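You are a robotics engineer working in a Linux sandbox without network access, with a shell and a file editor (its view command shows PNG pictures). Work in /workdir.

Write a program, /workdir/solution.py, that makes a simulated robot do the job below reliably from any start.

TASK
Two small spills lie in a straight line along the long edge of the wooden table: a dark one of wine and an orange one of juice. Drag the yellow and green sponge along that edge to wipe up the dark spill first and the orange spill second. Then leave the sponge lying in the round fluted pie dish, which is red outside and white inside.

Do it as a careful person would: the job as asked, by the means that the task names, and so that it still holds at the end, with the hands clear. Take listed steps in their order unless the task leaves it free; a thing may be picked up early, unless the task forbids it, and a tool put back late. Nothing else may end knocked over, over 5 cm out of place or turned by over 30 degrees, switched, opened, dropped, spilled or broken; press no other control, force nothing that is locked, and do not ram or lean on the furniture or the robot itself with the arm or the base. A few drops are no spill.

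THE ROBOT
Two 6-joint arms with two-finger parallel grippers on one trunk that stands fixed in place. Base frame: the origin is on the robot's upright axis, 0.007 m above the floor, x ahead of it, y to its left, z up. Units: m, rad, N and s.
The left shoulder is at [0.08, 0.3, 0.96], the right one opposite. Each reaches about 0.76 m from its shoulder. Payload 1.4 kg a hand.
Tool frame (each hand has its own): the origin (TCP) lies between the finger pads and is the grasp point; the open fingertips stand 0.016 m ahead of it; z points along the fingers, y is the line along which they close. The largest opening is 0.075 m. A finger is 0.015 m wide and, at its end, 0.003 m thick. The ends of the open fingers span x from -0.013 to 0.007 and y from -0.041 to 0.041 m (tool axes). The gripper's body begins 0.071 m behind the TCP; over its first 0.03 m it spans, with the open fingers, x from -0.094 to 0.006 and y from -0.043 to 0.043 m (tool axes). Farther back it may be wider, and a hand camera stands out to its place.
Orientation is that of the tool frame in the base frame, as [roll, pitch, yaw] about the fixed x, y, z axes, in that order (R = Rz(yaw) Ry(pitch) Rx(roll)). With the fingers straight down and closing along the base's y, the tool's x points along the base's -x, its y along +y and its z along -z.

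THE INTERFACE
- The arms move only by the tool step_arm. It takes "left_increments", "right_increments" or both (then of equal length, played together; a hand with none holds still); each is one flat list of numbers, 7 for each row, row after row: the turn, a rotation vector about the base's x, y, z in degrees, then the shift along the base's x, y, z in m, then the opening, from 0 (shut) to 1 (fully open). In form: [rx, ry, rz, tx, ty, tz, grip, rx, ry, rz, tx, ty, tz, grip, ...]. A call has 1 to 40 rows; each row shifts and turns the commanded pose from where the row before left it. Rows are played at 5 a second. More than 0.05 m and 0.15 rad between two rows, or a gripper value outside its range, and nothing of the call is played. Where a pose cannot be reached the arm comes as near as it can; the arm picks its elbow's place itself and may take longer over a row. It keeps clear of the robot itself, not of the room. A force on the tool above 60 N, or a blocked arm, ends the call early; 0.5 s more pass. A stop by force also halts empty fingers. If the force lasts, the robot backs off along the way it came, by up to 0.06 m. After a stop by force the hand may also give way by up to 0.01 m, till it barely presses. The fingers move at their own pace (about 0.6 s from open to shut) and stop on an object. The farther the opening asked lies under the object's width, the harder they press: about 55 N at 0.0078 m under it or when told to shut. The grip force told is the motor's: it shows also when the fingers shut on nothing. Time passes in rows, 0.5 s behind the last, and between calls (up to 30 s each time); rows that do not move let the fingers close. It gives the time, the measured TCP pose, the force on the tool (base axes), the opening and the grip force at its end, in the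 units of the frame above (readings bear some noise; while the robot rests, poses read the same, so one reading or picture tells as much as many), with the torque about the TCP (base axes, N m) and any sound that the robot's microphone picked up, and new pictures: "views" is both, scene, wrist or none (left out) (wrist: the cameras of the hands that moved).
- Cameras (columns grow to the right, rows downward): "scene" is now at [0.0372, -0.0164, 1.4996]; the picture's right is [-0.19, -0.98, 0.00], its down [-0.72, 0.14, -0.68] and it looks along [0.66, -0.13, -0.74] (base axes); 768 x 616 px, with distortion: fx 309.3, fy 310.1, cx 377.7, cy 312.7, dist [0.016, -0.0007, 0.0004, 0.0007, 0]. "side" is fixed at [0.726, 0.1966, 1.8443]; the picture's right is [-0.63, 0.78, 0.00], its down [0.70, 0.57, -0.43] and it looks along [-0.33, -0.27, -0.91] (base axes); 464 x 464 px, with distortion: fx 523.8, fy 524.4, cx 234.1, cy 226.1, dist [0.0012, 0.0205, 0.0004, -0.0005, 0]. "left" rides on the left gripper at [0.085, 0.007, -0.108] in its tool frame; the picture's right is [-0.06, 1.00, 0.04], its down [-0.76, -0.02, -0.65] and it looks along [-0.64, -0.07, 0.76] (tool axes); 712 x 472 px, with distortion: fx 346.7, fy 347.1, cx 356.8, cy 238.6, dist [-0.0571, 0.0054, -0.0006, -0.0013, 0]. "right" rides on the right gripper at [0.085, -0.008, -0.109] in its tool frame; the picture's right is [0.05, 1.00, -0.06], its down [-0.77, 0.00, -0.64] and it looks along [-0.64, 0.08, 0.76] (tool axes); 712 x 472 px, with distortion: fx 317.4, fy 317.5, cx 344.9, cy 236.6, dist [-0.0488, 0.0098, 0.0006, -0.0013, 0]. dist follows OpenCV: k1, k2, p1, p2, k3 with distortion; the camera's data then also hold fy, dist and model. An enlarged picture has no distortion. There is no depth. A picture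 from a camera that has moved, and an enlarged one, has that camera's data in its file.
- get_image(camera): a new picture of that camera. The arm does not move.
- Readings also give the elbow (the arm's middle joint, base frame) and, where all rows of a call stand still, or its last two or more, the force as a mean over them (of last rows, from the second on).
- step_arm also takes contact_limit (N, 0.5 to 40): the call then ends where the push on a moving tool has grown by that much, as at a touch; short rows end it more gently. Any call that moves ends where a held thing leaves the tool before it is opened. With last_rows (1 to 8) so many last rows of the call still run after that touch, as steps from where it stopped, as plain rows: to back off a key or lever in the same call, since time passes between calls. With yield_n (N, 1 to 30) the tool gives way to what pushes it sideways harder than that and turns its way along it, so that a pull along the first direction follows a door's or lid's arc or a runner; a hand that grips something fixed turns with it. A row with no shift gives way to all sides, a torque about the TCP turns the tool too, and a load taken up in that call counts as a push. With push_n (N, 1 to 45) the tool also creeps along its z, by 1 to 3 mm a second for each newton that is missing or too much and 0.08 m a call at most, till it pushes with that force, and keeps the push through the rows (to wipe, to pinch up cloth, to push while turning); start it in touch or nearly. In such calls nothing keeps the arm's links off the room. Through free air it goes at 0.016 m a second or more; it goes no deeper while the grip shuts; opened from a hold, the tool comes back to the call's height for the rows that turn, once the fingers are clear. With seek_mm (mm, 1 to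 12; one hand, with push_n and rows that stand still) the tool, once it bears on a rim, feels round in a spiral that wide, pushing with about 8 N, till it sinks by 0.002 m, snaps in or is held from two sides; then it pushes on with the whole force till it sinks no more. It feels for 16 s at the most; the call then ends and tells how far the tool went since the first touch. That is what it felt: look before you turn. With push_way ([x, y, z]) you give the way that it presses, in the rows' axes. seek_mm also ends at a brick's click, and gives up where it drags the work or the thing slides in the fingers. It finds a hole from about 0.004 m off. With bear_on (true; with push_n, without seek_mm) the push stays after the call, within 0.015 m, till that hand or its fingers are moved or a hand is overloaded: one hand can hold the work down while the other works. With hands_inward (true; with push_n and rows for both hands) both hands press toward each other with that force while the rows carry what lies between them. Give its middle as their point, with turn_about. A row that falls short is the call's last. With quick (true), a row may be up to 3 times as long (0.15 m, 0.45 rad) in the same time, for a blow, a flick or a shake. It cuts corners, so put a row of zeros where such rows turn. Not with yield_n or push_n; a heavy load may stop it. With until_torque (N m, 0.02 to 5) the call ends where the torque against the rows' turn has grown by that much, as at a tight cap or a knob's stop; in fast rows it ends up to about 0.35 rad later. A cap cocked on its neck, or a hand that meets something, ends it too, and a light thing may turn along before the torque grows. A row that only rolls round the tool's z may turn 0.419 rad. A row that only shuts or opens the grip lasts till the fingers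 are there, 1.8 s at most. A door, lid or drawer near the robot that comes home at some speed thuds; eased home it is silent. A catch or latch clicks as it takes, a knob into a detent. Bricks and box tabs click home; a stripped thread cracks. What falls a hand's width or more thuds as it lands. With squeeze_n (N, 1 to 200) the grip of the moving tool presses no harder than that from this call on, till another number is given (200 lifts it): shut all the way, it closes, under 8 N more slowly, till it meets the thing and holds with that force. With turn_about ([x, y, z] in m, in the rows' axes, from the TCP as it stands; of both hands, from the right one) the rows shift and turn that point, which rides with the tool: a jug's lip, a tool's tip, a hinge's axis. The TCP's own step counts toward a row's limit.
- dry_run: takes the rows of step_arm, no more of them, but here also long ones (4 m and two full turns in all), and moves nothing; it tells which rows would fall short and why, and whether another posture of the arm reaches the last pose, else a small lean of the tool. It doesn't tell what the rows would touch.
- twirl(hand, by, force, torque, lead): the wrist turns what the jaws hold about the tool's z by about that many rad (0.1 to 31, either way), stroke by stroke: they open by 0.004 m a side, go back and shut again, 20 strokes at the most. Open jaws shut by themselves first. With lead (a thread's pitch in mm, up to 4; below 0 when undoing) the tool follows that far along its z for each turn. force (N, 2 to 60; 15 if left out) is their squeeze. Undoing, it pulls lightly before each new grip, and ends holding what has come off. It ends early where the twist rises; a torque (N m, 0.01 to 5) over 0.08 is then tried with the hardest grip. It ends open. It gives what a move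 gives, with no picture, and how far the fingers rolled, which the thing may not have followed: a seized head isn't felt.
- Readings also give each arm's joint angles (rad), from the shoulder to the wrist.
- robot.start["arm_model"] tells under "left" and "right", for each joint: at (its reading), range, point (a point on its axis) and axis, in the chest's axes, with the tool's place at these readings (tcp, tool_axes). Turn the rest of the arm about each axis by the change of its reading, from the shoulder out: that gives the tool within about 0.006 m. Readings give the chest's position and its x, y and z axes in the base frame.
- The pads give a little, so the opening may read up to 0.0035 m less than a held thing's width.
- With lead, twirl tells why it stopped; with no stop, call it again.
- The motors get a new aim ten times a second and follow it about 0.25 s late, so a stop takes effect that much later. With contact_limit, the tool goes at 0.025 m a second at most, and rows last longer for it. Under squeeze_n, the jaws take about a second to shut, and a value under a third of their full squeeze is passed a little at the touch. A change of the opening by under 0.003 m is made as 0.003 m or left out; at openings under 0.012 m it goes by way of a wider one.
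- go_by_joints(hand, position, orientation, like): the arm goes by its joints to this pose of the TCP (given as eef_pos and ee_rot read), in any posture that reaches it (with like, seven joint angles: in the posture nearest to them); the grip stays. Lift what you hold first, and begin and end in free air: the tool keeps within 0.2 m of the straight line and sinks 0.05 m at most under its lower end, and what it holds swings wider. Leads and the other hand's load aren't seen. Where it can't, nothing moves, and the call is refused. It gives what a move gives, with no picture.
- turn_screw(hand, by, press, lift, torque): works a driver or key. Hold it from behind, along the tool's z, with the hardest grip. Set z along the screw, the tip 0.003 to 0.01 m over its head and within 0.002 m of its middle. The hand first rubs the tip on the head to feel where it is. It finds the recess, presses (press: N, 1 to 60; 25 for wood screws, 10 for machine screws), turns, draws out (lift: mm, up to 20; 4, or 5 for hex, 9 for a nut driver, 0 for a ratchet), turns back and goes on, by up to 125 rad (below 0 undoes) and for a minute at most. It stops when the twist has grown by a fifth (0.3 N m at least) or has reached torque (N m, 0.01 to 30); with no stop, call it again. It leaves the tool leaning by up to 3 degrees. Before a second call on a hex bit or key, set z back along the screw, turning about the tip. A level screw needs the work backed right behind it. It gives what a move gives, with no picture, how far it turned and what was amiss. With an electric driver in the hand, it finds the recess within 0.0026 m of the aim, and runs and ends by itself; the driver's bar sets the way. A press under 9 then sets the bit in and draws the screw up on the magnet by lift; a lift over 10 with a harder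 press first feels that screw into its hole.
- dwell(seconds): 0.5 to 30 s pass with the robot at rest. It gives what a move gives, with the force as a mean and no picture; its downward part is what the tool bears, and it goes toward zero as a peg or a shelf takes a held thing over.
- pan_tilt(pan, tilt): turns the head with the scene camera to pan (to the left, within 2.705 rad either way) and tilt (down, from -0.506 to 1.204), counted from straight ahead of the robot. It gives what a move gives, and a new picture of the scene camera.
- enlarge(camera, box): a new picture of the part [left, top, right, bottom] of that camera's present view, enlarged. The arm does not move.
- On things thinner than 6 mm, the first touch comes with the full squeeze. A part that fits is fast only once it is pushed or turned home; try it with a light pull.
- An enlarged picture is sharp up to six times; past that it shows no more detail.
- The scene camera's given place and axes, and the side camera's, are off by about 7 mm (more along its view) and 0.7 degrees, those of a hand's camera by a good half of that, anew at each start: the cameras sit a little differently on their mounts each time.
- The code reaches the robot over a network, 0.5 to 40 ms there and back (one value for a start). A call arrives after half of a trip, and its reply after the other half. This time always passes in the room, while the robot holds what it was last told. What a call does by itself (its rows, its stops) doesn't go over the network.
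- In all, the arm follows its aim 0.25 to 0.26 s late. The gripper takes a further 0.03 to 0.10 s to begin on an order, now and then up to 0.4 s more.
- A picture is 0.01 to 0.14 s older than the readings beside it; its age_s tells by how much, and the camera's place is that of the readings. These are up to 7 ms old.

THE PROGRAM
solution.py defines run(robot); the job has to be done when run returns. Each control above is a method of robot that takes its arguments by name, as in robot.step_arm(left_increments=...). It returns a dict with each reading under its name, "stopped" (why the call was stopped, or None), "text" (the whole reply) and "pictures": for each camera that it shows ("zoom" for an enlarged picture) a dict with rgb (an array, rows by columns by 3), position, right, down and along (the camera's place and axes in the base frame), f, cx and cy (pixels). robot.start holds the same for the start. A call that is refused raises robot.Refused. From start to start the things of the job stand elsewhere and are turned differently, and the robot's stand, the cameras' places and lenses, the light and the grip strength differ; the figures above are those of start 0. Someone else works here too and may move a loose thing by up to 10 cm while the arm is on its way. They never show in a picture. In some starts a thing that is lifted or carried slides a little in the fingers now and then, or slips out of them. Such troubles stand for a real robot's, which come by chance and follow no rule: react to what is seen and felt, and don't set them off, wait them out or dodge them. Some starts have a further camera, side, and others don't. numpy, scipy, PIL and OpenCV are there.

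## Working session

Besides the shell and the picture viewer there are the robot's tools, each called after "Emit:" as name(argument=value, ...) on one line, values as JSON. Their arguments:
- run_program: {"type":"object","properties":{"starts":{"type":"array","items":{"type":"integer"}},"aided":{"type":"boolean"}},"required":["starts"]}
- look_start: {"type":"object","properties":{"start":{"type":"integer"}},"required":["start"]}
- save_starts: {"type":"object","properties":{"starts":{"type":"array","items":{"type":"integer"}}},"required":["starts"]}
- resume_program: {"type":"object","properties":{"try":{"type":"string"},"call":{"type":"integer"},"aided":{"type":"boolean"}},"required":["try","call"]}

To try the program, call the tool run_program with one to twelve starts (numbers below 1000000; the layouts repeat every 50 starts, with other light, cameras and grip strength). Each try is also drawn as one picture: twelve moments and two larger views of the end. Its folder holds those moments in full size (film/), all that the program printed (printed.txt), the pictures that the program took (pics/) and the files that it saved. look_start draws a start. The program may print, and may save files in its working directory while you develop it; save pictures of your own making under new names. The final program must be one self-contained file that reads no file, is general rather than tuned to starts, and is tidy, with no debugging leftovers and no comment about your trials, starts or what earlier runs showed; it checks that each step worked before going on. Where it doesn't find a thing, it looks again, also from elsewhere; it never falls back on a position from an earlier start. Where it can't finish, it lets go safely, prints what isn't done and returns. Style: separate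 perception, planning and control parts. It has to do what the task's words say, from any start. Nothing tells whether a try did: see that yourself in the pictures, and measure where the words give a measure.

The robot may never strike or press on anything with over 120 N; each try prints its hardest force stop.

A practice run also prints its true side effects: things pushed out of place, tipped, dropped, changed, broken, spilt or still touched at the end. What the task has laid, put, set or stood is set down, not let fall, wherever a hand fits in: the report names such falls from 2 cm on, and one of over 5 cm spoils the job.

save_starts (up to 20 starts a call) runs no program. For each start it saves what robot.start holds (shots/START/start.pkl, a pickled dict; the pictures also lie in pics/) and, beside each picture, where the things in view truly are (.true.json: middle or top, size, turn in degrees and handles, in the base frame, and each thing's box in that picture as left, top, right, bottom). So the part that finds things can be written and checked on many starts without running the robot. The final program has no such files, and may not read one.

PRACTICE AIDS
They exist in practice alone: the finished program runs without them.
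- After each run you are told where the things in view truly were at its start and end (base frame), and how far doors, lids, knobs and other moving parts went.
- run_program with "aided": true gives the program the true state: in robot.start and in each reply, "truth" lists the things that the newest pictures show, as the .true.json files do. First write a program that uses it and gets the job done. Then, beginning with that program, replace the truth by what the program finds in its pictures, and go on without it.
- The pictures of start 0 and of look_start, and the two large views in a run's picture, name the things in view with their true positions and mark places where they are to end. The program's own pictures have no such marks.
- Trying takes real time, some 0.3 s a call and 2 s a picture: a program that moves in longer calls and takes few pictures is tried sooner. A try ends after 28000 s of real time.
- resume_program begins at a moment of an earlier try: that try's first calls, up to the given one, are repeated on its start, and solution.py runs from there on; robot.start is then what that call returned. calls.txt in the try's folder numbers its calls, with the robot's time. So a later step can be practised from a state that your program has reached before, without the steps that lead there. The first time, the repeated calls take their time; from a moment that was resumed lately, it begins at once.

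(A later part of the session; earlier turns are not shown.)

```bash
cd /workdir && ls . src dev && wc -l src/*.py dev/*.py && cat src/a_model.py
```

```text
.:
data
dev
m.png
m2.png
pics
runs
shots
solution.py
src
src_old
start0

dev:
all.sh
cache.pkl
cache.py
common.py
exp0.py
exp1.py
exp2.py
exp3.py
f1.py
f2.py
h1.py
h2.py
h3.py
h4.py
h5.py
k1.py
kin.py
l1.py
lib0.py
mont.py
p1.py
p2.py
p3.py
p4.py
sub.py
t1.py
t10.py
t11.py
t12.py
t13.py
t14.py
t15.py
t16.py
t2.py
t3.py
t4.py
t5.py
t6.py
t7.py
t8.py
t9.py
trace.py

src:
a_model.py
b_perc.py
c_plan.py
d_ctrl.py
   266 src/a_model.py
   504 src/b_perc.py
   432 src/c_plan.py
   260 src/d_ctrl.py
     8 dev/cache.py
    38 dev/common.py
     8 dev/exp0.py
    32 dev/exp1.py
    35 dev/exp2.py
    57 dev/exp3.py
    15 dev/f1.py
    36 dev/f2.py
    25 dev/h1.py
    20 dev/h2.py
    17 dev/h3.py
    26 dev/h4.py
    31 dev/h5.py
    31 dev/k1.py
    33 dev/kin.py
    10 dev/l1.py
    47 dev/lib0.py
    12 dev/mont.py
    26 dev/p1.py
    13 dev/p2.py
    17 dev/p3.py
    14 dev/p4.py
    12 dev/sub.py
    28 dev/t1.py
    32 dev/t10.py
    27 dev/t11.py
    17 dev/t12.py
    23 dev/t13.py
    23 dev/t14.py
    13 dev/t15.py
     6 dev/t16.py
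    17 dev/t2.py
    13 dev/t3.py
     5 dev/t4.py
    16 dev/t5.py
    10 dev/t6.py
    12 dev/t7.py
    13 dev/t8.py
    10 dev/t9.py
    77 dev/trace.py
  2367 total
"""Wipe up the wine spill, then the juice spill, and leave the sponge in the pie dish.

The head camera maps the table, and a hand camera guides each hand onto the sponge. The sponge
is carried between the fingers; where it is too far away for that, it is dragged under the shut
fingertips. To change hands or holds, it is set down on the table.

Parts: models, perception, planning, control, and the job that joins them. Poses are 4 x 4
matrices in the base frame; most functions take whole arrays of them. The sponge's frame lies in
the middle of its underside, with x along its length.
"""
import re
from dataclasses import dataclass, field, replace
from itertools import product

import cv2
import numpy as np
from scipy import ndimage, optimize
from scipy.spatial import ConvexHull, KDTree
from scipy.spatial.transform import Rotation

# ======================================================================================
# Models
# ======================================================================================

UP = np.array([0.0, 0.0, 1.0])
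WORKTOP_HEIGHT = 0.90                      # in the map; each hand's camera measures the true height
SPONGE = np.array([0.094, 0.064, 0.031])   # length, width, height
SCOURER = 0.008                            # thickness of the green layer
DISH_HEIGHT, DISH_FLOOR, DISH_WALL = 0.046, 0.008, 0.028
GLASS_RADIUS, GLASS_HEIGHT, WINE_LEVEL = 0.040, 0.105, 0.022

SHOULDER, UPPER_ARM, FOREARM, WRIST_LINK, ELBOW_CRANK = 0.02, 0.264, 0.2522, 0.074, 0.24
WRIST_IN_TOOL = np.array([-0.0442, 0.0, -0.1662])
CAMERA_IN_TOOL = np.array([0.085, 0.0, -0.108])
FINGERTIP, FULL_OPENING = 0.016, 0.075
# Joints: swing, shoulder, elbow, wrist pitch, wrist yaw, roll.
JOINT_LOW = np.array([-1.45, -0.90, 0.24, -1.536, -1.536, -2.059])
JOINT_HIGH = np.array([1.45, 2.059, 2.75, 1.536, 1.536, 2.059])
JOINT_STIFFNESS = np.array([80.0, 80.0, 80.0, 10.0, 10.0, 10.0])


class Setback(Exception):
    """A step did not work; the job looks again and plans anew."""


def length(vectors):
    return np.sqrt(np.einsum("...i,...i", vectors, vectors))


def heading(angle):
    """Level unit vectors that point along the given angles."""
    angle = np.asarray(angle, float)
    return np.stack([np.cos(angle), np.sin(angle), np.zeros_like(angle)], -1)


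def compass(count):
    return np.arange(count) * 2 * np.pi / count


def at_height(points, height):
    points = np.asarray(points, float)[..., :2]
    return np.concatenate([points, np.broadcast_to(height, points.shape[:-1])[..., None]], -1)


def turn(axis, angle):
    """Rotation matrices about a coordinate axis, one for each angle."""
    angle = np.asarray(angle, float)
    i, j = {"x": (1, 2), "y": (2, 0), "z": (0, 1)}[axis]
    matrix = np.tile(np.eye(3), angle.shape + (1, 1))
    matrix[..., i, i] = matrix[..., j, j] = np.cos(angle)
    matrix[..., j, i] = np.sin(angle)
    matrix[..., i, j] = -np.sin(angle)
    return matrix


def frame(position, axes):
    pose = np.tile(np.eye(4), np.broadcast_shapes(np.shape(position)[:-1], axes.shape[:-2]) + (1, 1))
    pose[..., :3, 3], pose[..., :3, :3] = position, axes
    return pose


def place_of(pose):
    return pose[..., :3, 3]


def axes_of(pose):
    return pose[..., :3, :3]


def yaw_of(pose):
    return np.arctan2(pose[..., 1, 0], pose[..., 0, 0])


def shifted(pose, shift):
    return frame(place_of(pose) + shift, axes_of(pose))


def lying(centre, height, yaw):
    return frame(at_height(centre, height), turn("z", yaw))


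def carried(pose, points):
    """Points (n, 3) of a pose's own frame, in the base frame."""
    return place_of(pose)[..., None, :] + points @ np.swapaxes(axes_of(pose), -1, -2)


def difference(start, end):
    """The shift and the rotation vector that lead from one pose to another."""
    shift, change = place_of(end) - place_of(start), axes_of(end) @ np.swapaxes(axes_of(start), -1, -2)
    return shift, Rotation.from_matrix(change.reshape(-1, 3, 3)).as_rotvec().reshape(shift.shape)


def travel(start, end):
    """How far the hand has to go between two poses, with turns counted in."""
    return length(length((end - start)[..., :3, :] * (0.11, 0.11, 0.11, 1.0)))


def between(start, end, count):
    """So many evenly spaced poses after the start, up to the end."""
    shift, spin = (part[..., None, :] * np.linspace(1 / count, 1, count)[:, None] for part in difference(start, end))
    change = Rotation.from_rotvec(spin.reshape(-1, 3)).as_matrix().reshape(spin.shape + (3,))
    return frame(place_of(start)[..., None, :] + shift, change @ axes_of(start)[..., None, :, :])


def tool_axes(azimuth, lean, roll=0.0):
    """Fingers down, leaning towards the azimuth, then rolled about their own length (degrees)."""
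    return turn("z", np.radians(azimuth)) @ turn("y", np.radians(180 - lean)) @ turn("z", np.radians(roll))


def hand_spheres(opening):
    """Spheres (x, y, z, radius in the tool frame) that outline fingers, body and camera."""
    spheres = [(-0.044, 0, -0.115, 0.032), (-0.044, 0, -0.145, 0.032), (-0.078, 0, -0.105, 0.02),
               (0.093, 0, -0.120, 0.019)]
    spheres += [(x, 0, -0.121, 0.008) for x in (0.0, 0.03, 0.06)]
    for side in (-1, 1):
        spheres += [(x, side * 0.032, -0.084, 0.014) for x in (-0.004, -0.044, -0.083)]
        finger = ((0.005, 0.014, 0.002), (-0.008, 0.014, 0.002), (0.003, -0.012, 0.005), (-0.028, -0.012, 0.005),
                  (0.0, -0.036, 0.009), (-0.05, -0.036, 0.009), (-0.004, -0.062, 0.013),
                  (-0.044, -0.062, 0.013), (-0.082, -0.066, 0.013))
        spheres += [(x, side * (opening / 2 + radius), z, radius) for x, z, radius in finger]
    return np.array(spheres)


class Arm:
    """The kinematics of one arm, placed in the head camera's map."""

    def __init__(self, name, side):
        self.name, self.side = name, side
        self.error = np.zeros(3)   # where the hand reads, less where it is in the map
        self.calibrated = False

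    @property
    def base(self):
        return np.array([0.06, 0.3 * self.side, 0.96]) - self.error

    def chain(self, joints):
        """Shoulder, elbow, wrist pitch joint, wrist centre, and the tool's pose."""
        swing, shoulder, elbow, pitch, yaw, roll = np.moveaxis(joints, -1, 0)
        out = heading(swing)
        points = [self.base + SHOULDER * out]
        slope = shoulder + elbow + pitch
        for size, angle in ((UPPER_ARM, shoulder), (FOREARM, shoulder + elbow - ELBOW_CRANK), (WRIST_LINK, slope)):
            points.append(points[-1] + size * (np.sin(angle)[..., None] * out + np.cos(angle)[..., None] * UP))
        axes = turn("z", swing) @ turn("y", slope) @ turn("x", -yaw) @ turn("z", roll)
        return (*points, frame(points[-1] - axes @ WRIST_IN_TOOL, axes))

    def tool(self, joints):
        return self.chain(joints)[-1]

    def solve(self, tool):
        """Joint angles for tool poses, and the reach (m) that each pose leaves to spare."""
        wrist = place_of(tool) + axes_of(tool) @ WRIST_IN_TOOL - self.base
        swing = np.arctan2(wrist[..., 1], wrist[..., 0])
        local = turn("z", -swing) @ axes_of(tool)
        slope = np.arctan2(local[..., 0, 2], local[..., 2, 2]) % (2 * np.pi)
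        yaw = np.arcsin(np.clip(local[..., 1, 2], -1, 1))
        local = turn("y", -slope) @ local
        roll = np.arctan2(-local[..., 0, 1], local[..., 0, 0])
        out = length(wrist[..., :2]) - SHOULDER - WRIST_LINK * np.sin(slope)
        rise = wrist[..., 2] - WRIST_LINK * np.cos(slope)
        span = np.hypot(out, rise)
        bend = np.arccos(np.clip((span ** 2 - UPPER_ARM ** 2 - FOREARM ** 2) / (2 * UPPER_ARM * FOREARM), -1, 0.975))
        shoulder = np.arctan2(out, rise) - np.arctan2(FOREARM * np.sin(bend), UPPER_ARM + FOREARM * np.cos(bend))
        elbow = bend + ELBOW_CRANK
        joints = np.stack([swing, shoulder, elbow, slope - shoulder - elbow, yaw, roll], -1)
        play = np.minimum(joints - JOINT_LOW, JOINT_HIGH - joints)
        play[..., 2] = JOINT_HIGH[2] - elbow
        return joints, np.minimum(UPPER_ARM + FOREARM - span, 0.15 * play.min(-1))

    def within_reach(self, tool):
        return self.tool(np.clip(self.solve(tool)[0], JOINT_LOW + 0.01, JOINT_HIGH - 0.01))

    def spheres(self, joints, opening):
        """Centres (..., n, 3) and radii (n) of spheres that outline hand, wrist and forearm."""
        _, elbow, pitch, wrist, tool = self.chain(joints)
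        motor = np.cross(wrist - pitch, heading(joints[..., 0] + np.pi / 2)) / WRIST_LINK
        links = [wrist, wrist + 0.055 * motor, (wrist + pitch) / 2]
        links += [pitch + share * (elbow - pitch) for share in np.linspace(0, 1, 6)]
        spheres = hand_spheres(opening)
        return (np.concatenate([carried(tool, spheres[:, :3]), np.stack(links, -2)], -2),
                np.r_[spheres[:, 3], [0.04] * len(links)])


def sponge_points(bottom=0.0, margin=0.0):
    """The corners of the sponge's rounded block from a height upward, in its own frame."""
    rounding = 0.007
    ways = heading(compass(12) + np.pi / 12)[:, :2]
    rim = np.sign(ways) * (SPONGE[:2] / 2 - rounding) + (rounding + margin) * ways
    return np.r_[at_height(rim, bottom), at_height(rim, SPONGE[2])]


@dataclass
class Rectangle:
    centre: np.ndarray
    yaw: float           # of the long sides
    half: np.ndarray     # half length, half width

    def to_local(self, points):
        return (points[..., :2] - self.centre) @ turn("z", self.yaw)[:2, :2]

    def to_base(self, local):
        return self.centre + local @ turn("z", self.yaw)[:2, :2].T

    def inside(self, points):
        """How far the points lie inside the outline."""
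        depth = self.half - np.abs(self.to_local(points))
        return np.minimum(depth[..., 0], depth[..., 1])

    def grown(self, margin):
        return replace(self, half=self.half + margin)

    def corners(self, height):
        return at_height(self.to_base(self.half * np.array([[1, 1], [-1, 1], [-1, -1], [1, -1]])), height)


@dataclass
class Dish:
    centre: np.ndarray
    radius: float

    def covers(self, sponges):
        return length(place_of(sponges)[..., :2] - self.centre) < self.radius

    def holds(self, sponge):
        return length(place_of(sponge)[:2] - self.centre) < self.radius - DISH_WALL - SPONGE[1] / 3


@dataclass
class Spill:
    name: str
    area: Rectangle      # as first seen; its x runs along the table's edge, from wine to juice
    colour: np.ndarray   # its departure from the wood
    wet: Rectangle       # what is left of it, in the area's own frame
    wipes: int = 0


@dataclass
class Scene:
    eye: np.ndarray = None   # the head camera's place
    table: Rectangle = None
    height: float = WORKTOP_HEIGHT
    dish: Dish = None
    sponge: np.ndarray = None
    glasses: list = field(default_factory=list)
    spills: list = None  # those still to be wiped, in their order
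    tried: list = field(default_factory=list)   # tool poses at which the sponge was approached in this stage
```

```bash
cd /workdir && cat src/b_perc.py
```

```text
# ======================================================================================
# Perception
# ======================================================================================

class Picture:
    """A picture, the lens model that it was taken with, and a mask of what is to be ignored."""

    def __init__(self, data, shift=0.0):
        self.rgb = np.ascontiguousarray(data["rgb"], np.uint8)
        self.hidden = np.zeros(self.rgb.shape[:2], np.uint8)
        self.size = np.array(self.rgb.shape[1::-1])
        self.position = np.array(data["position"], float) + shift
        self.axes = Rotation.from_matrix(np.array([data["right"], data["down"], data["along"]], float).T).as_matrix()
        self.focal = np.array([data["f"], data.get("fy", data["f"])], float)
        self.middle = np.array([data["cx"], data["cy"]], float)
        self.lens = np.array(data.get("dist", np.zeros(5)), float)

    def project(self, points):
        local = (points - self.position) @ self.axes
        depth = np.maximum(local[..., 2], 0.3 * length(local[..., :2]) + 1e-6)
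        x, y = local[..., 0] / depth, local[..., 1] / depth
        k1, k2, p1, p2, k3 = self.lens
        r2 = np.minimum(x * x + y * y, 3.0)
        gain = 1 + r2 * (k1 + r2 * (k2 + r2 * k3))
        bent = np.stack([x * gain + 2 * p1 * x * y + p2 * (r2 + 2 * x * x),
                         y * gain + 2 * p2 * x * y + p1 * (r2 + 2 * y * y)], -1)
        return bent * self.focal + self.middle

    def on_level(self, pixels, height):
        """Where the pixels' rays meet a level plane."""
        bent = (np.asarray(pixels, float).reshape(-1, 1, 2) - self.middle) / self.focal
        rays = at_height(cv2.undistortPoints(bent, np.eye(3), self.lens)[:, 0], 1.0) @ self.axes.T
        return self.position + rays * ((height - self.position[2]) / np.minimum(rays[:, 2:], -1e-3))

    def cover(self, *shapes):
        """The pixels covered by convex shapes, each given as a set of points."""
        mask = np.zeros_like(self.hidden)
        for shape in shapes:
            cv2.fillConvexPoly(mask, cv2.convexHull(self.project(shape).round().astype(np.int32)), 1)
        return mask

    def hide_spheres(self, centres, radii):
        circle = heading(compass(16))[:, :2]
        self.hidden |= self.cover(*(centre + radius * circle @ np.linalg.svd([centre - self.position])[2][1:]
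                                    for centre, radius in zip(centres, radii)))

    def hide_vessel(self, centre, foot, rim):
        """Ignore a round vessel; its foot and its rim are each a (radius, height)."""
        circle = heading(compass(24))[:, :2]
        self.hidden |= self.cover(np.concatenate([at_height(centre + radius * circle, z) for radius, z in (foot, rim)]))


class TopView:
    """A picture redrawn from straight above, on a level rectangle."""

    def __init__(self, picture, area, height, step):
        self.step = step
        along, across = (np.arange(-half, half, step) for half in area.half)
        self.points = area.to_base(np.stack(np.meshgrid(along, across), -1))
        pixels = picture.project(at_height(self.points, height)).astype(np.float32)
        self.rgb = cv2.remap(picture.rgb, pixels, None, cv2.INTER_LINEAR)
        self.seen = cv2.remap(1 - picture.hidden, pixels, None, cv2.INTER_NEAREST) > 0


def hsv(rgb):
    """Hue in degrees (-60 to 300), saturation and value (0 to 1)."""
    smooth = cv2.GaussianBlur(rgb.astype(np.float32) / 255, (0, 0), 1.0)
    hue, saturation, value = cv2.split(cv2.cvtColor(smooth, cv2.COLOR_RGB2HSV))
    return (hue + 60) % 360 - 60, saturation, value


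def linear_colours(rgb):
    return cv2.split(cv2.GaussianBlur((rgb.astype(np.float32) / 255) ** 2.2, (0, 0), 0.8))


def morph(mask, operation, radius):
    kernel = cv2.getStructuringElement(cv2.MORPH_ELLIPSE, (2 * radius + 1, 2 * radius + 1))
    return cv2.morphologyEx(mask.astype(np.uint8), operation, kernel) > 0


def blobs(mask, least):
    """The connected parts of a mask with at least so many pixels, largest first."""
    _, labels, stats, _ = cv2.connectedComponentsWithStats(mask.astype(np.uint8))
    areas = stats[1:, cv2.CC_STAT_AREA]
    return [labels == i + 1 for i in np.argsort(-areas) if areas[i] >= least]


def outline(mask, seen):
    """Rows and columns round the largest part of a mask, without those next to the unseen."""
    contours = cv2.findContours(mask.astype(np.uint8), cv2.RETR_EXTERNAL, cv2.CHAIN_APPROX_NONE)[0]
    columns, rows = max(contours, key=len)[:, 0].T
    certain = morph(np.pad(seen, 1), cv2.MORPH_ERODE, 3)[rows + 1, columns + 1]
    return rows[certain], columns[certain]


def smallest_rectangle(points):
    centre, size, angle = cv2.minAreaRect((1000 * points).astype(np.float32))
    yaw = np.radians(angle + (90 if size[0] < size[1] else 0))
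    return Rectangle(np.array(centre) / 1000, yaw % np.pi, np.sort(size)[::-1] / 2000)


def aligned_rectangle(points, yaw):
    axes = turn("z", yaw)[:2, :2]
    low, high = (points @ axes).min(0), (points @ axes).max(0)
    return Rectangle(axes @ (low + high) / 2, yaw, (high - low) / 2)


def find_table(picture, height):
    """The wooden top: the largest smooth brown patch, with each side moved onto its edge."""
    view = TopView(picture, Rectangle(np.array([0.6, 0.0]), 0.0, np.array([0.45, 0.9])), height, 0.004)
    hue, saturation, value = hsv(view.rgb)
    chroma = saturation * value
    slope = np.hypot(*np.gradient(np.log(value + 0.02)))
    wood = view.seen & (hue > -8) & (hue < 45) & (saturation > 0.3) & (slope < 0.07)
    least = round(0.08 / view.step ** 2)
    if wood.sum() < least:
        return None
    wood &= chroma > 0.55 * np.sort(chroma[wood])[-least]
    patches = blobs(morph(wood, cv2.MORPH_OPEN, 3), least)
    if not patches:
        return None
    rough = smallest_rectangle(view.points[patches[0]]).grown(np.array([0.35, 0.1]))
    fits = [snap_to_edges(picture, replace(rough, yaw=rough.yaw + change), height)
            for change in np.radians(np.arange(-8, 8.1, 0.5))]
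    table = max(fits, key=lambda fit: fit[0])[1]
    return table if table.half[0] > 1.3 * table.half[1] > 0.2 else None


def first_peak(profile):
    """Index of the first peak that is at least half as high as the highest."""
    return np.argmax((profile == ndimage.maximum_filter1d(profile, 5)) & (profile >= 0.5 * profile.max()))


def snap_to_edges(picture, area, height):
    """How sharply the brown ends at four lines within an area, and the rectangle that they make."""
    view = TopView(picture, area, height, 0.003)
    _, saturation, value = hsv(view.rgb)
    strength, sides = 0.0, []
    for axis, half in zip((1, 0), area.half):
        rise = (np.gradient(saturation * value, axis=axis) * view.seen).sum(1 - axis)
        middle = len(rise) // 2
        first, last = middle - first_peak(rise[middle::-1]), middle + first_peak(-rise[middle:])
        strength += rise[first] - rise[last]
        sides.append(np.array([first, last]) * view.step - half)
    return strength, Rectangle(area.to_base(np.mean(sides, 1)), area.yaw, np.ptp(sides, axis=1) / 2)


def fit_circle(points):
    """Centre, radius, and which of the points lie on the circle."""
    linear = np.linalg.lstsq(np.c_[2 * points, np.ones(len(points))], length(points) ** 2, rcond=None)[0]
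    guess = np.r_[linear[:2], np.sqrt(linear[2] + linear[:2] @ linear[:2])]
    fit = optimize.least_squares(lambda x: length(points - x[:2]) - x[2], guess, loss="cauchy", f_scale=0.003)
    return fit.x[:2], fit.x[2], np.abs(fit.fun) < 0.006


def find_dish(picture, table, height):
    """The pie dish: a large pale patch whose outline is a circle at the height of the rim."""
    view = TopView(picture, table.grown(0.08), height + DISH_HEIGHT, 0.002)
    pale = cv2.GaussianBlur(view.rgb[..., 1], (0, 0), 1.0)
    top = view.seen & (table.inside(view.points) > 0)
    if not top.any():
        return None
    wood, white = np.percentile(pale[top], [40, 97])
    for patch in blobs(morph(view.seen & (pale > 0.55 * wood + 0.45 * white), cv2.MORPH_OPEN, 2), 2000):
        rim = view.points[outline(patch, view.seen)]
        if len(rim) < 100:
            continue
        centre, radius, on_circle = fit_circle(rim)
        if 0.09 < radius < 0.17 and on_circle.mean() > 0.6 and on_circle.sum() * view.step > 2.2 * radius:
            return Dish(centre, radius + 0.002)
    return None


def sponge_colours(rgb):
    """Masks of the green scourer and of the yellow foam."""
    hue, saturation, value = hsv(rgb)
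    green = (hue > 72) & (hue < 185) & (saturation > 0.16) & (saturation * value > 0.03)
    yellow = (hue > 38) & (hue <= 72) & (saturation > 0.45) & (value > 0.12)
    return morph(green, cv2.MORPH_OPEN, 2), morph(yellow, cv2.MORPH_OPEN, 2)


def find_sponge(picture, table, height):
    """The sponge's pose, from the outline of its green layer."""
    view = TopView(picture, table.grown(0.04), height + SPONGE[2] - SCOURER / 2, 0.001)
    for patch in blobs(sponge_colours(view.rgb)[0] & view.seen, 3000):
        top = smallest_rectangle(view.points[patch])
        if np.abs(2 * top.half - SPONGE[:2]).max() < 0.014 and table.inside(top.centre) > -0.01:
            return lying(top.centre, height, top.yaw)
    return None


def sponge_has_moved(picture, sponge):
    """Whether green shows beside the place where the sponge lay, or is missing on its top."""
    area = Rectangle(place_of(sponge)[:2], yaw_of(sponge), SPONGE[:2] / 2)
    view = TopView(picture, area.grown(0.05), place_of(sponge)[2] + SPONGE[2] - SCOURER / 2, 0.001)
    green, depth = sponge_colours(view.rgb)[0], area.inside(view.points)
    return bool(blobs(view.seen & np.where(green, depth < -0.008, depth > 0.008), 150))


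def find_edges(picture, tint, pose, corners, reach):
    """Points on a block's outline, the outline's normals there, and the pixels nearby where a tint ends."""
    corners = corners[ConvexHull(picture.project(carried(pose, corners)), qhull_options="QJ").vertices]
    following = np.roll(corners, -1, 0)
    sides = picture.project(carried(pose, following)) - picture.project(carried(pose, corners))
    side, share = np.divmod(np.interp(np.arange(60) / 60 * length(sides).sum(),
                                      np.r_[0, np.cumsum(length(sides))], range(len(sides) + 1)), 1)
    side = side.astype(int)
    points = corners[side] + share[:, None] * (following - corners)[side]
    normals = sides[side, ::-1] * (1, -1) / length(sides[side])[:, None]
    pixels = picture.project(carried(pose, points))[:, None] + np.arange(-reach, reach, 0.25)[:, None] * normals[:, None]
    profiles, seen = (cv2.remap(layer, pixels.astype(np.float32), None, cv2.INTER_LINEAR)
                      for layer in (tint, 1 - picture.hidden))
    drops = -ndimage.gaussian_filter1d(profiles, 5, order=1, mode="nearest") * ndimage.minimum_filter1d(seen, 25)
    sharp = (seen[:, 4 * reach] > 0) & (drops.max(1) > 0.007)
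    return points[sharp], normals[sharp], pixels[sharp, drops[sharp].argmax(1)]


def fit_block(picture, layers, guess):
    """How many edge points agree with the best pose near a guess, and that pose."""
    def pose(x):
        return frame(place_of(guess) + 0.1 * x[:3], Rotation.from_rotvec(x[3:]).as_matrix() @ axes_of(guess))

    def gaps(x):
        return ((picture.project(carried(pose(x), points)) - pixels) * normals).sum(1)

    x = np.zeros(6)
    for reach in (36, 24, 16, 10, 7, 5):
        edges = [find_edges(picture, tint, pose(x), corners, reach) for tint, corners in layers]
        points, normals, pixels = map(np.concatenate, zip(*edges))
        x = optimize.least_squares(lambda x: np.r_[gaps(x), np.repeat(2 * reach * x[3:5], 20), x], x,
                                   loss="cauchy", f_scale=reach / 4, max_nfev=20).x
    return (np.abs(gaps(x)) < 2.0).sum(), pose(x)


def fit_sponge(picture, guesses):
    """The sponge's pose as a hand camera sees it: its block fitted to the edges of its two colours."""
    red, green, blue = np.log(np.array(linear_colours(picture.rgb)) + np.float32(0.003))
    layers = ((green - red, sponge_points(SPONGE[2] - SCOURER)), (2 * green - red - blue, sponge_points()))
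    support, pose = max((fit_block(picture, layers, guess) for guess in guesses), key=lambda fit: fit[0])
    return pose if support >= 40 else None


def guess_sponge(picture, expected):
    """The expected pose, moved to the middle of the green that shows near it."""
    near = picture.cover(carried(expected, sponge_points(margin=0.06))) > picture.hidden
    patches, foot = blobs(sponge_colours(picture.rgb)[0] & near, 400), place_of(expected)[2]
    if not patches:
        return expected
    centre = picture.on_level(np.argwhere(np.any(patches, 0)).mean(0)[::-1], foot + SPONGE[2] - SCOURER / 2)[0]
    return lying(centre, foot, yaw_of(expected))


CAMERA_ERRORS = np.array(list(product(np.arange(-8, 9, 2), np.arange(-12, 12.5, 0.75), np.arange(-12, 13, 2)))) / 1000


def match_fingers(picture, tool):
    """For each error that a hand camera's given place may have, how sharply the open fingers' outline then shows."""
    corners = np.array([(-31, 1.5, -10), (-5, 0.5, 17), (7, 1.5, 17), (7, 5.5, 2), (9, 8, -20)]) / 1000
    finger = np.concatenate([np.linspace(*ends, 8, endpoint=False) for ends in zip(corners, corners[1:])])
    fingers = (finger + (0, FULL_OPENING / 2, 0)) * np.array([[(1, 1, 1)], [(1, -1, 1)]])
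    pixels = picture.project(carried(tool, fingers + CAMERA_ERRORS[:, None, None]))
    normals = np.gradient(pixels.mean(0), axis=1) * (1, -1)
    slopes = np.stack(np.gradient(cv2.GaussianBlur(np.log(picture.rgb + 10.0), (0, 0), 1.5), axis=(0, 1)), -1)
    columns, rows = np.moveaxis(np.clip(pixels.round().astype(int), 0, picture.size - 1), -1, 0)
    return np.sqrt(length(np.einsum("...ij,...j", slopes[rows, columns], normals)) / length(normals)).mean((1, 2))


def wood_level(values, seen, step):
    """The median of what is seen within 0.13 m along the grain."""
    reach = round(0.13 / step)
    padded = np.pad(np.where(seen, values, np.inf), ((0, 0), (reach, reach)), constant_values=np.inf)
    windows = np.sort(np.lib.stride_tricks.sliding_window_view(padded, 2 * reach + 1, axis=1)[..., ::3], -1)
    level = np.take_along_axis(windows, np.isfinite(windows).sum(-1, keepdims=True) // 2, -1)[..., 0]
    return np.where(np.isfinite(level), level, values)


def find_glasses(picture, scene):
    """The centres of the glasses, from the dark red discs of the wine in them."""
    level = scene.height + WINE_LEVEL
    view = TopView(picture, scene.table, level, 0.002)
    behind = picture.position[:2] + (view.points - picture.position[:2]) * (
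        (picture.position[2] - scene.height) / (picture.position[2] - level))
    seen = view.seen & (scene.table.inside(behind) > 0.006)
    red, green, _ = linear_colours(view.rgb)
    wood = np.sqrt(wood_level(green, seen, view.step) * np.median(green[seen]))
    wine = morph(seen & (green < 0.3 * wood) & (red > 1.3 * green), cv2.MORPH_OPEN, 1)
    disc = cv2.getStructuringElement(cv2.MORPH_ELLIPSE, (33, 33))
    bare, filled = (cv2.filter2D(mask.astype(float), -1, disc / disc.sum(), borderType=cv2.BORDER_CONSTANT)
                    for mask in (wine, morph(wine, cv2.MORPH_CLOSE, 10)))
    share = cv2.GaussianBlur(bare, (0, 0), 1.5) * (filled > 0.63)
    share[length(view.points - scene.dish.centre) < scene.dish.radius + 0.025] = 0
    centres = []
    while share.any():
        centres.append(view.points[np.unravel_index(share.argmax(), share.shape)])
        share[length(view.points - centres[-1]) < 1.8 * GLASS_RADIUS] = 0
    return centres


class Stains:
    """How far each spot of the top departs from the wood, in warmth and in yellowness.

    Both are differences between colour channels, so that the white sheen drops out, and both
    are given in units of the wood's own scatter.
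    """

    def __init__(self, picture, scene, wet_areas):
        self.view = view = TopView(picture, scene.table.grown(-0.01), scene.height, 0.002)
        red, green, blue = linear_colours(view.rgb)
        dry = view.seen.copy()
        for area in wet_areas:
            dry &= area.inside(view.points) < -0.005
        warm, yellow = (wood_level(channel - blue, dry, view.step) for channel in (red, green))
        warm = np.maximum(warm, 1e-3)
        warmth = (red - blue) / warm
        colour = np.stack([warmth - 1, (green - blue - yellow * warmth) / warm], -1)
        self.colour = colour / (1.48 * np.median(np.abs(colour[dry]), 0) + 1e-4)
        purity = (red - blue) / (red + 1e-3)
        self.grey = purity < 0.75 * np.median(purity[dry])

    def trace(self, allowed, tints):
        """Points round the most sharply bounded patch of one of the tints, centred on an allowed spot."""
        view = self.view
        centres = 2 * np.argwhere((allowed & view.seen)[::2, ::2])
        spokes = heading(compass(24))[:, None, :2] * np.arange(0.008, 0.05, view.step)[:, None]
        cells = (centres[:, None, None] + spokes / view.step).round().astype(int)
        rows, columns = np.moveaxis(np.clip(cells, 0, np.array(view.seen.shape) - 1), -1, 0)
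        seen = view.seen[rows, columns]
        best, points = 2.6, None
        for tint in heading(np.radians(tints))[:, :2]:
            profile = (self.colour @ tint)[rows, columns]
            drop = (profile[..., :-3] - profile[..., 3:]) * (seen[..., :-3] & seen[..., 3:])
            sharpness = np.sort(drop.max(-1), -1)[:, 3:12].mean(-1)
            if sharpness.max(initial=0) > best:
                i = sharpness.argmax()
                rim = np.arange(24), drop[i].argmax(-1) + 2
                best, points = sharpness[i], view.points[rows[i][rim], columns[i][rim]]
        return points

    def describe(self, name, points, yaw):
        area = aligned_rectangle(points, yaw)
        colour = np.median(self.colour[length(self.view.points - points.mean(0)) < 0.012], 0)
        return Spill(name, area, colour, Rectangle(np.zeros(2), 0.0, area.half))

    def unseen(self, spill):
        """The mask of where a spill may still be, out of view; a small part of it does not count."""
        was_wet = length((spill.area.to_local(self.view.points) - spill.wet.centre) / (spill.wet.half + 0.002)) < 1
        hidden = was_wet & ~self.view.seen
        return hidden & (hidden.sum() * self.view.step ** 2 > 0.4 * spill.area.half.prod())

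    def remains(self, spill):
        """The rectangle round what may be left of a spill, in the frame of its area; None if it is gone."""
        contrast = length(spill.colour)
        wet = self.view.seen & (spill.area.inside(self.view.points) > -0.012)
        wet &= length(self.colour - spill.colour) < 0.6 * contrast + 1.0
        wet &= self.colour @ spill.colour / contrast > max(0.55 * contrast, 3.5)
        if spill.name == "wine":
            wet &= self.grey
        patches = blobs(morph(wet, cv2.MORPH_OPEN, 1) | self.unseen(spill), 10)
        if not patches:
            return None
        return aligned_rectangle(spill.area.to_local(self.view.points[np.any(patches, 0)]), 0.0)


def find_spills(picture, scene):
    """The dark spill, and the orange one that lies in line with it along the table."""
    stains = Stains(picture, scene, [])
    wine = stains.trace(stains.grey & (stains.colour[..., 0] < -6), [180])
    if wine is None:
        return None
    area = aligned_rectangle(wine, scene.table.yaw)
    stains = Stains(picture, scene, [area])
    along, across = np.moveaxis(np.abs(area.to_local(stains.view.points)), -1, 0)
    juice = stains.trace((across < 0.025) & (along > 0.08) & (along < 0.35), np.arange(-90, 91, 30))
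    if juice is None:
        return None
    yaw = area.yaw + (np.pi if area.to_local(juice.mean(0))[0] < 0 else 0.0)
    return [stains.describe("wine", wine, yaw), stains.describe("juice", juice, yaw)]


MOST_WIPES = 5


class Eyes:
    """Takes the pictures and keeps the scene up to date."""

    HEAD_TURNS = ((0.0, 0.8), (0.35, 0.9), (-0.35, 0.9), (0.0, 0.6))

    def __init__(self, rig):
        self.rig = rig
        self.scene = Scene()
        self.overview = None
        self.camera_odds = {arm: -0.002 * (length(CAMERA_ERRORS) / 0.004) ** 2 for arm in rig.arms}
        for arm in rig.arms:
            self.hand_view(arm)

    def prepare(self, data):
        picture = Picture(data)
        for arm in self.rig.arms:
            centres, radii = arm.spheres(arm.solve(self.rig.pose(arm))[0], self.rig.width(arm))
            picture.hide_spheres(centres, radii + 0.018)
        return picture

    def close_up(self):
        """A new picture of the table, enlarged to fill it."""
        scene, area = self.scene, self.scene.table.grown(0.03)
        pixels = self.overview.project(np.r_[area.corners(scene.height), area.corners(scene.height + DISH_HEIGHT)])
        box = np.clip([pixels.min(0), pixels.max(0)], 0, self.overview.size).astype(int)
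        return self.prepare(self.rig.robot.enlarge(camera="scene", box=box.ravel().tolist())["pictures"]["zoom"])

    def survey(self):
        """With the arms out of the way, find everything; turn the head if something is missing."""
        robot, scene = self.rig.robot, self.scene
        for direction in (None, *self.HEAD_TURNS):
            if direction or scene.table is None:
                reply = robot.pan_tilt(pan=direction[0], tilt=direction[1]) if direction else robot.get_image(camera="scene")
                self.overview = self.prepare(reply["pictures"]["scene"])
                scene.eye, scene.table = self.overview.position, find_table(self.overview, scene.height)
            missing = self.find_all(self.close_up()) if scene.table else "table"
            if not missing:
                return
        raise Setback(f"the {missing} could not be found")

    def find_all(self, picture):
        """Fill in the scene; returns the name of what is missing, if anything."""
        scene = self.scene
        dish = find_dish(picture, scene.table, scene.height)
        if dish is None:
            return "pie dish"
        sponge = find_sponge(picture, scene.table, scene.height)
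        if sponge is not None and dish.holds(sponge):
            sponge = find_sponge(picture, scene.table, scene.height + DISH_FLOOR)
        if sponge is None:
            return "sponge"
        scene.dish, scene.sponge = dish, sponge
        picture.hidden |= picture.cover(carried(sponge, sponge_points(margin=0.004)))
        self.update_glasses(picture, clear_view=True)
        if scene.spills is None:
            scene.spills = find_spills(picture, scene)
        else:
            self.update_spills(picture)
        return "spills" if scene.spills is None else None

    def glance(self):
        """Update whatever the arms leave in view; returns the picture."""
        scene, picture = self.scene, self.close_up()
        dish = find_dish(picture, scene.table, scene.height)
        if dish and abs(dish.radius - scene.dish.radius) < 0.006:
            scene.dish = dish
        self.update_glasses(picture, clear_view=False)
        return picture

    def update_glasses(self, picture, clear_view):
        """A known glass is given up only where it is seen again, or has clearly been moved."""
        scene, dish, top = self.scene, self.scene.dish, self.scene.height

        def is_near(glass, others, reach):
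            return any(length(glass - other) < reach for other in others)

        picture.hide_vessel(dish.centre, (dish.radius - 0.01, top), (dish.radius + 0.004, top + DISH_HEIGHT))
        found = [glass for glass in find_glasses(picture, scene) if clear_view or is_near(glass, scene.glasses, 0.12)]
        scene.glasses = found + [glass for glass in scene.glasses if not is_near(glass, found, 0.12 if clear_view else 0.02)]
        for glass in scene.glasses:
            picture.hide_vessel(glass, (GLASS_RADIUS, top), (GLASS_RADIUS + 0.008, top + GLASS_HEIGHT))

    def update_spills(self, picture):
        """See what is left of the spill that is due; returns whether its place is in view."""
        spills = self.scene.spills
        if not spills or not spills[0].wipes:
            return True
        stains = Stains(picture, self.scene, [spill.area for spill in spills])
        in_view, spills[0].wet = not stains.unseen(spills[0]).any(), stains.remains(spills[0])
        if spills[0].wet is None or spills[0].wipes == MOST_WIPES:
            spill = spills.pop(0)
            print(f"Not done: a trace of {spill.name} will not come off." if spill.wet else f"The {spill.name} is wiped up.")
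            self.scene.tried.clear()
        return in_view

    def hand_view(self, arm):
        """A new picture from a hand's camera, whose place is corrected by where the fingers have shown so far."""
        picture = Picture(self.rig.robot.get_image(camera=arm.name)["pictures"][arm.name], -arm.error)
        tool, width = self.rig.pose(arm), self.rig.width(arm)
        if width > FULL_OPENING - 0.002:
            self.camera_odds[arm] += match_fingers(picture, tool)
        picture.position -= axes_of(tool) @ CAMERA_ERRORS[self.camera_odds[arm].argmax()]
        fingers = [[centre for *centre, _ in hand_spheres(width) if centre[2] > -0.05 and side * centre[1] > 0] for side in (-1, 1)]
        picture.hidden |= morph(picture.cover(*carried(tool, np.array(fingers))), cv2.MORPH_DILATE, 14)
        return picture

    def measure_sponge(self, arm, expected):
        """The sponge's pose by a hand's camera; None if it does not show near the expected one."""
        tool, picture = self.rig.pose(arm), self.hand_view(arm)
        seen = fit_sponge(picture, (expected, guess_sponge(picture, expected)))
        if seen is None:
            return None
        # How the sponge is turned is known, so any other turn that shows is an error in the hand's reading.
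        place = place_of(tool) + axes_of(expected) @ axes_of(seen).T @ (place_of(seen) - place_of(tool))
        return lying(place, place[2], yaw_of(seen))

    def sponge_clings(self, arm, left, held):
        """Whether the sponge has risen from where it was left, towards where the hand would now hold it."""
        seen = fit_sponge(self.hand_view(arm), (left, *between(left, held, 4)))
        return seen is not None and place_of(seen)[2] > place_of(left)[2] + 0.018
```

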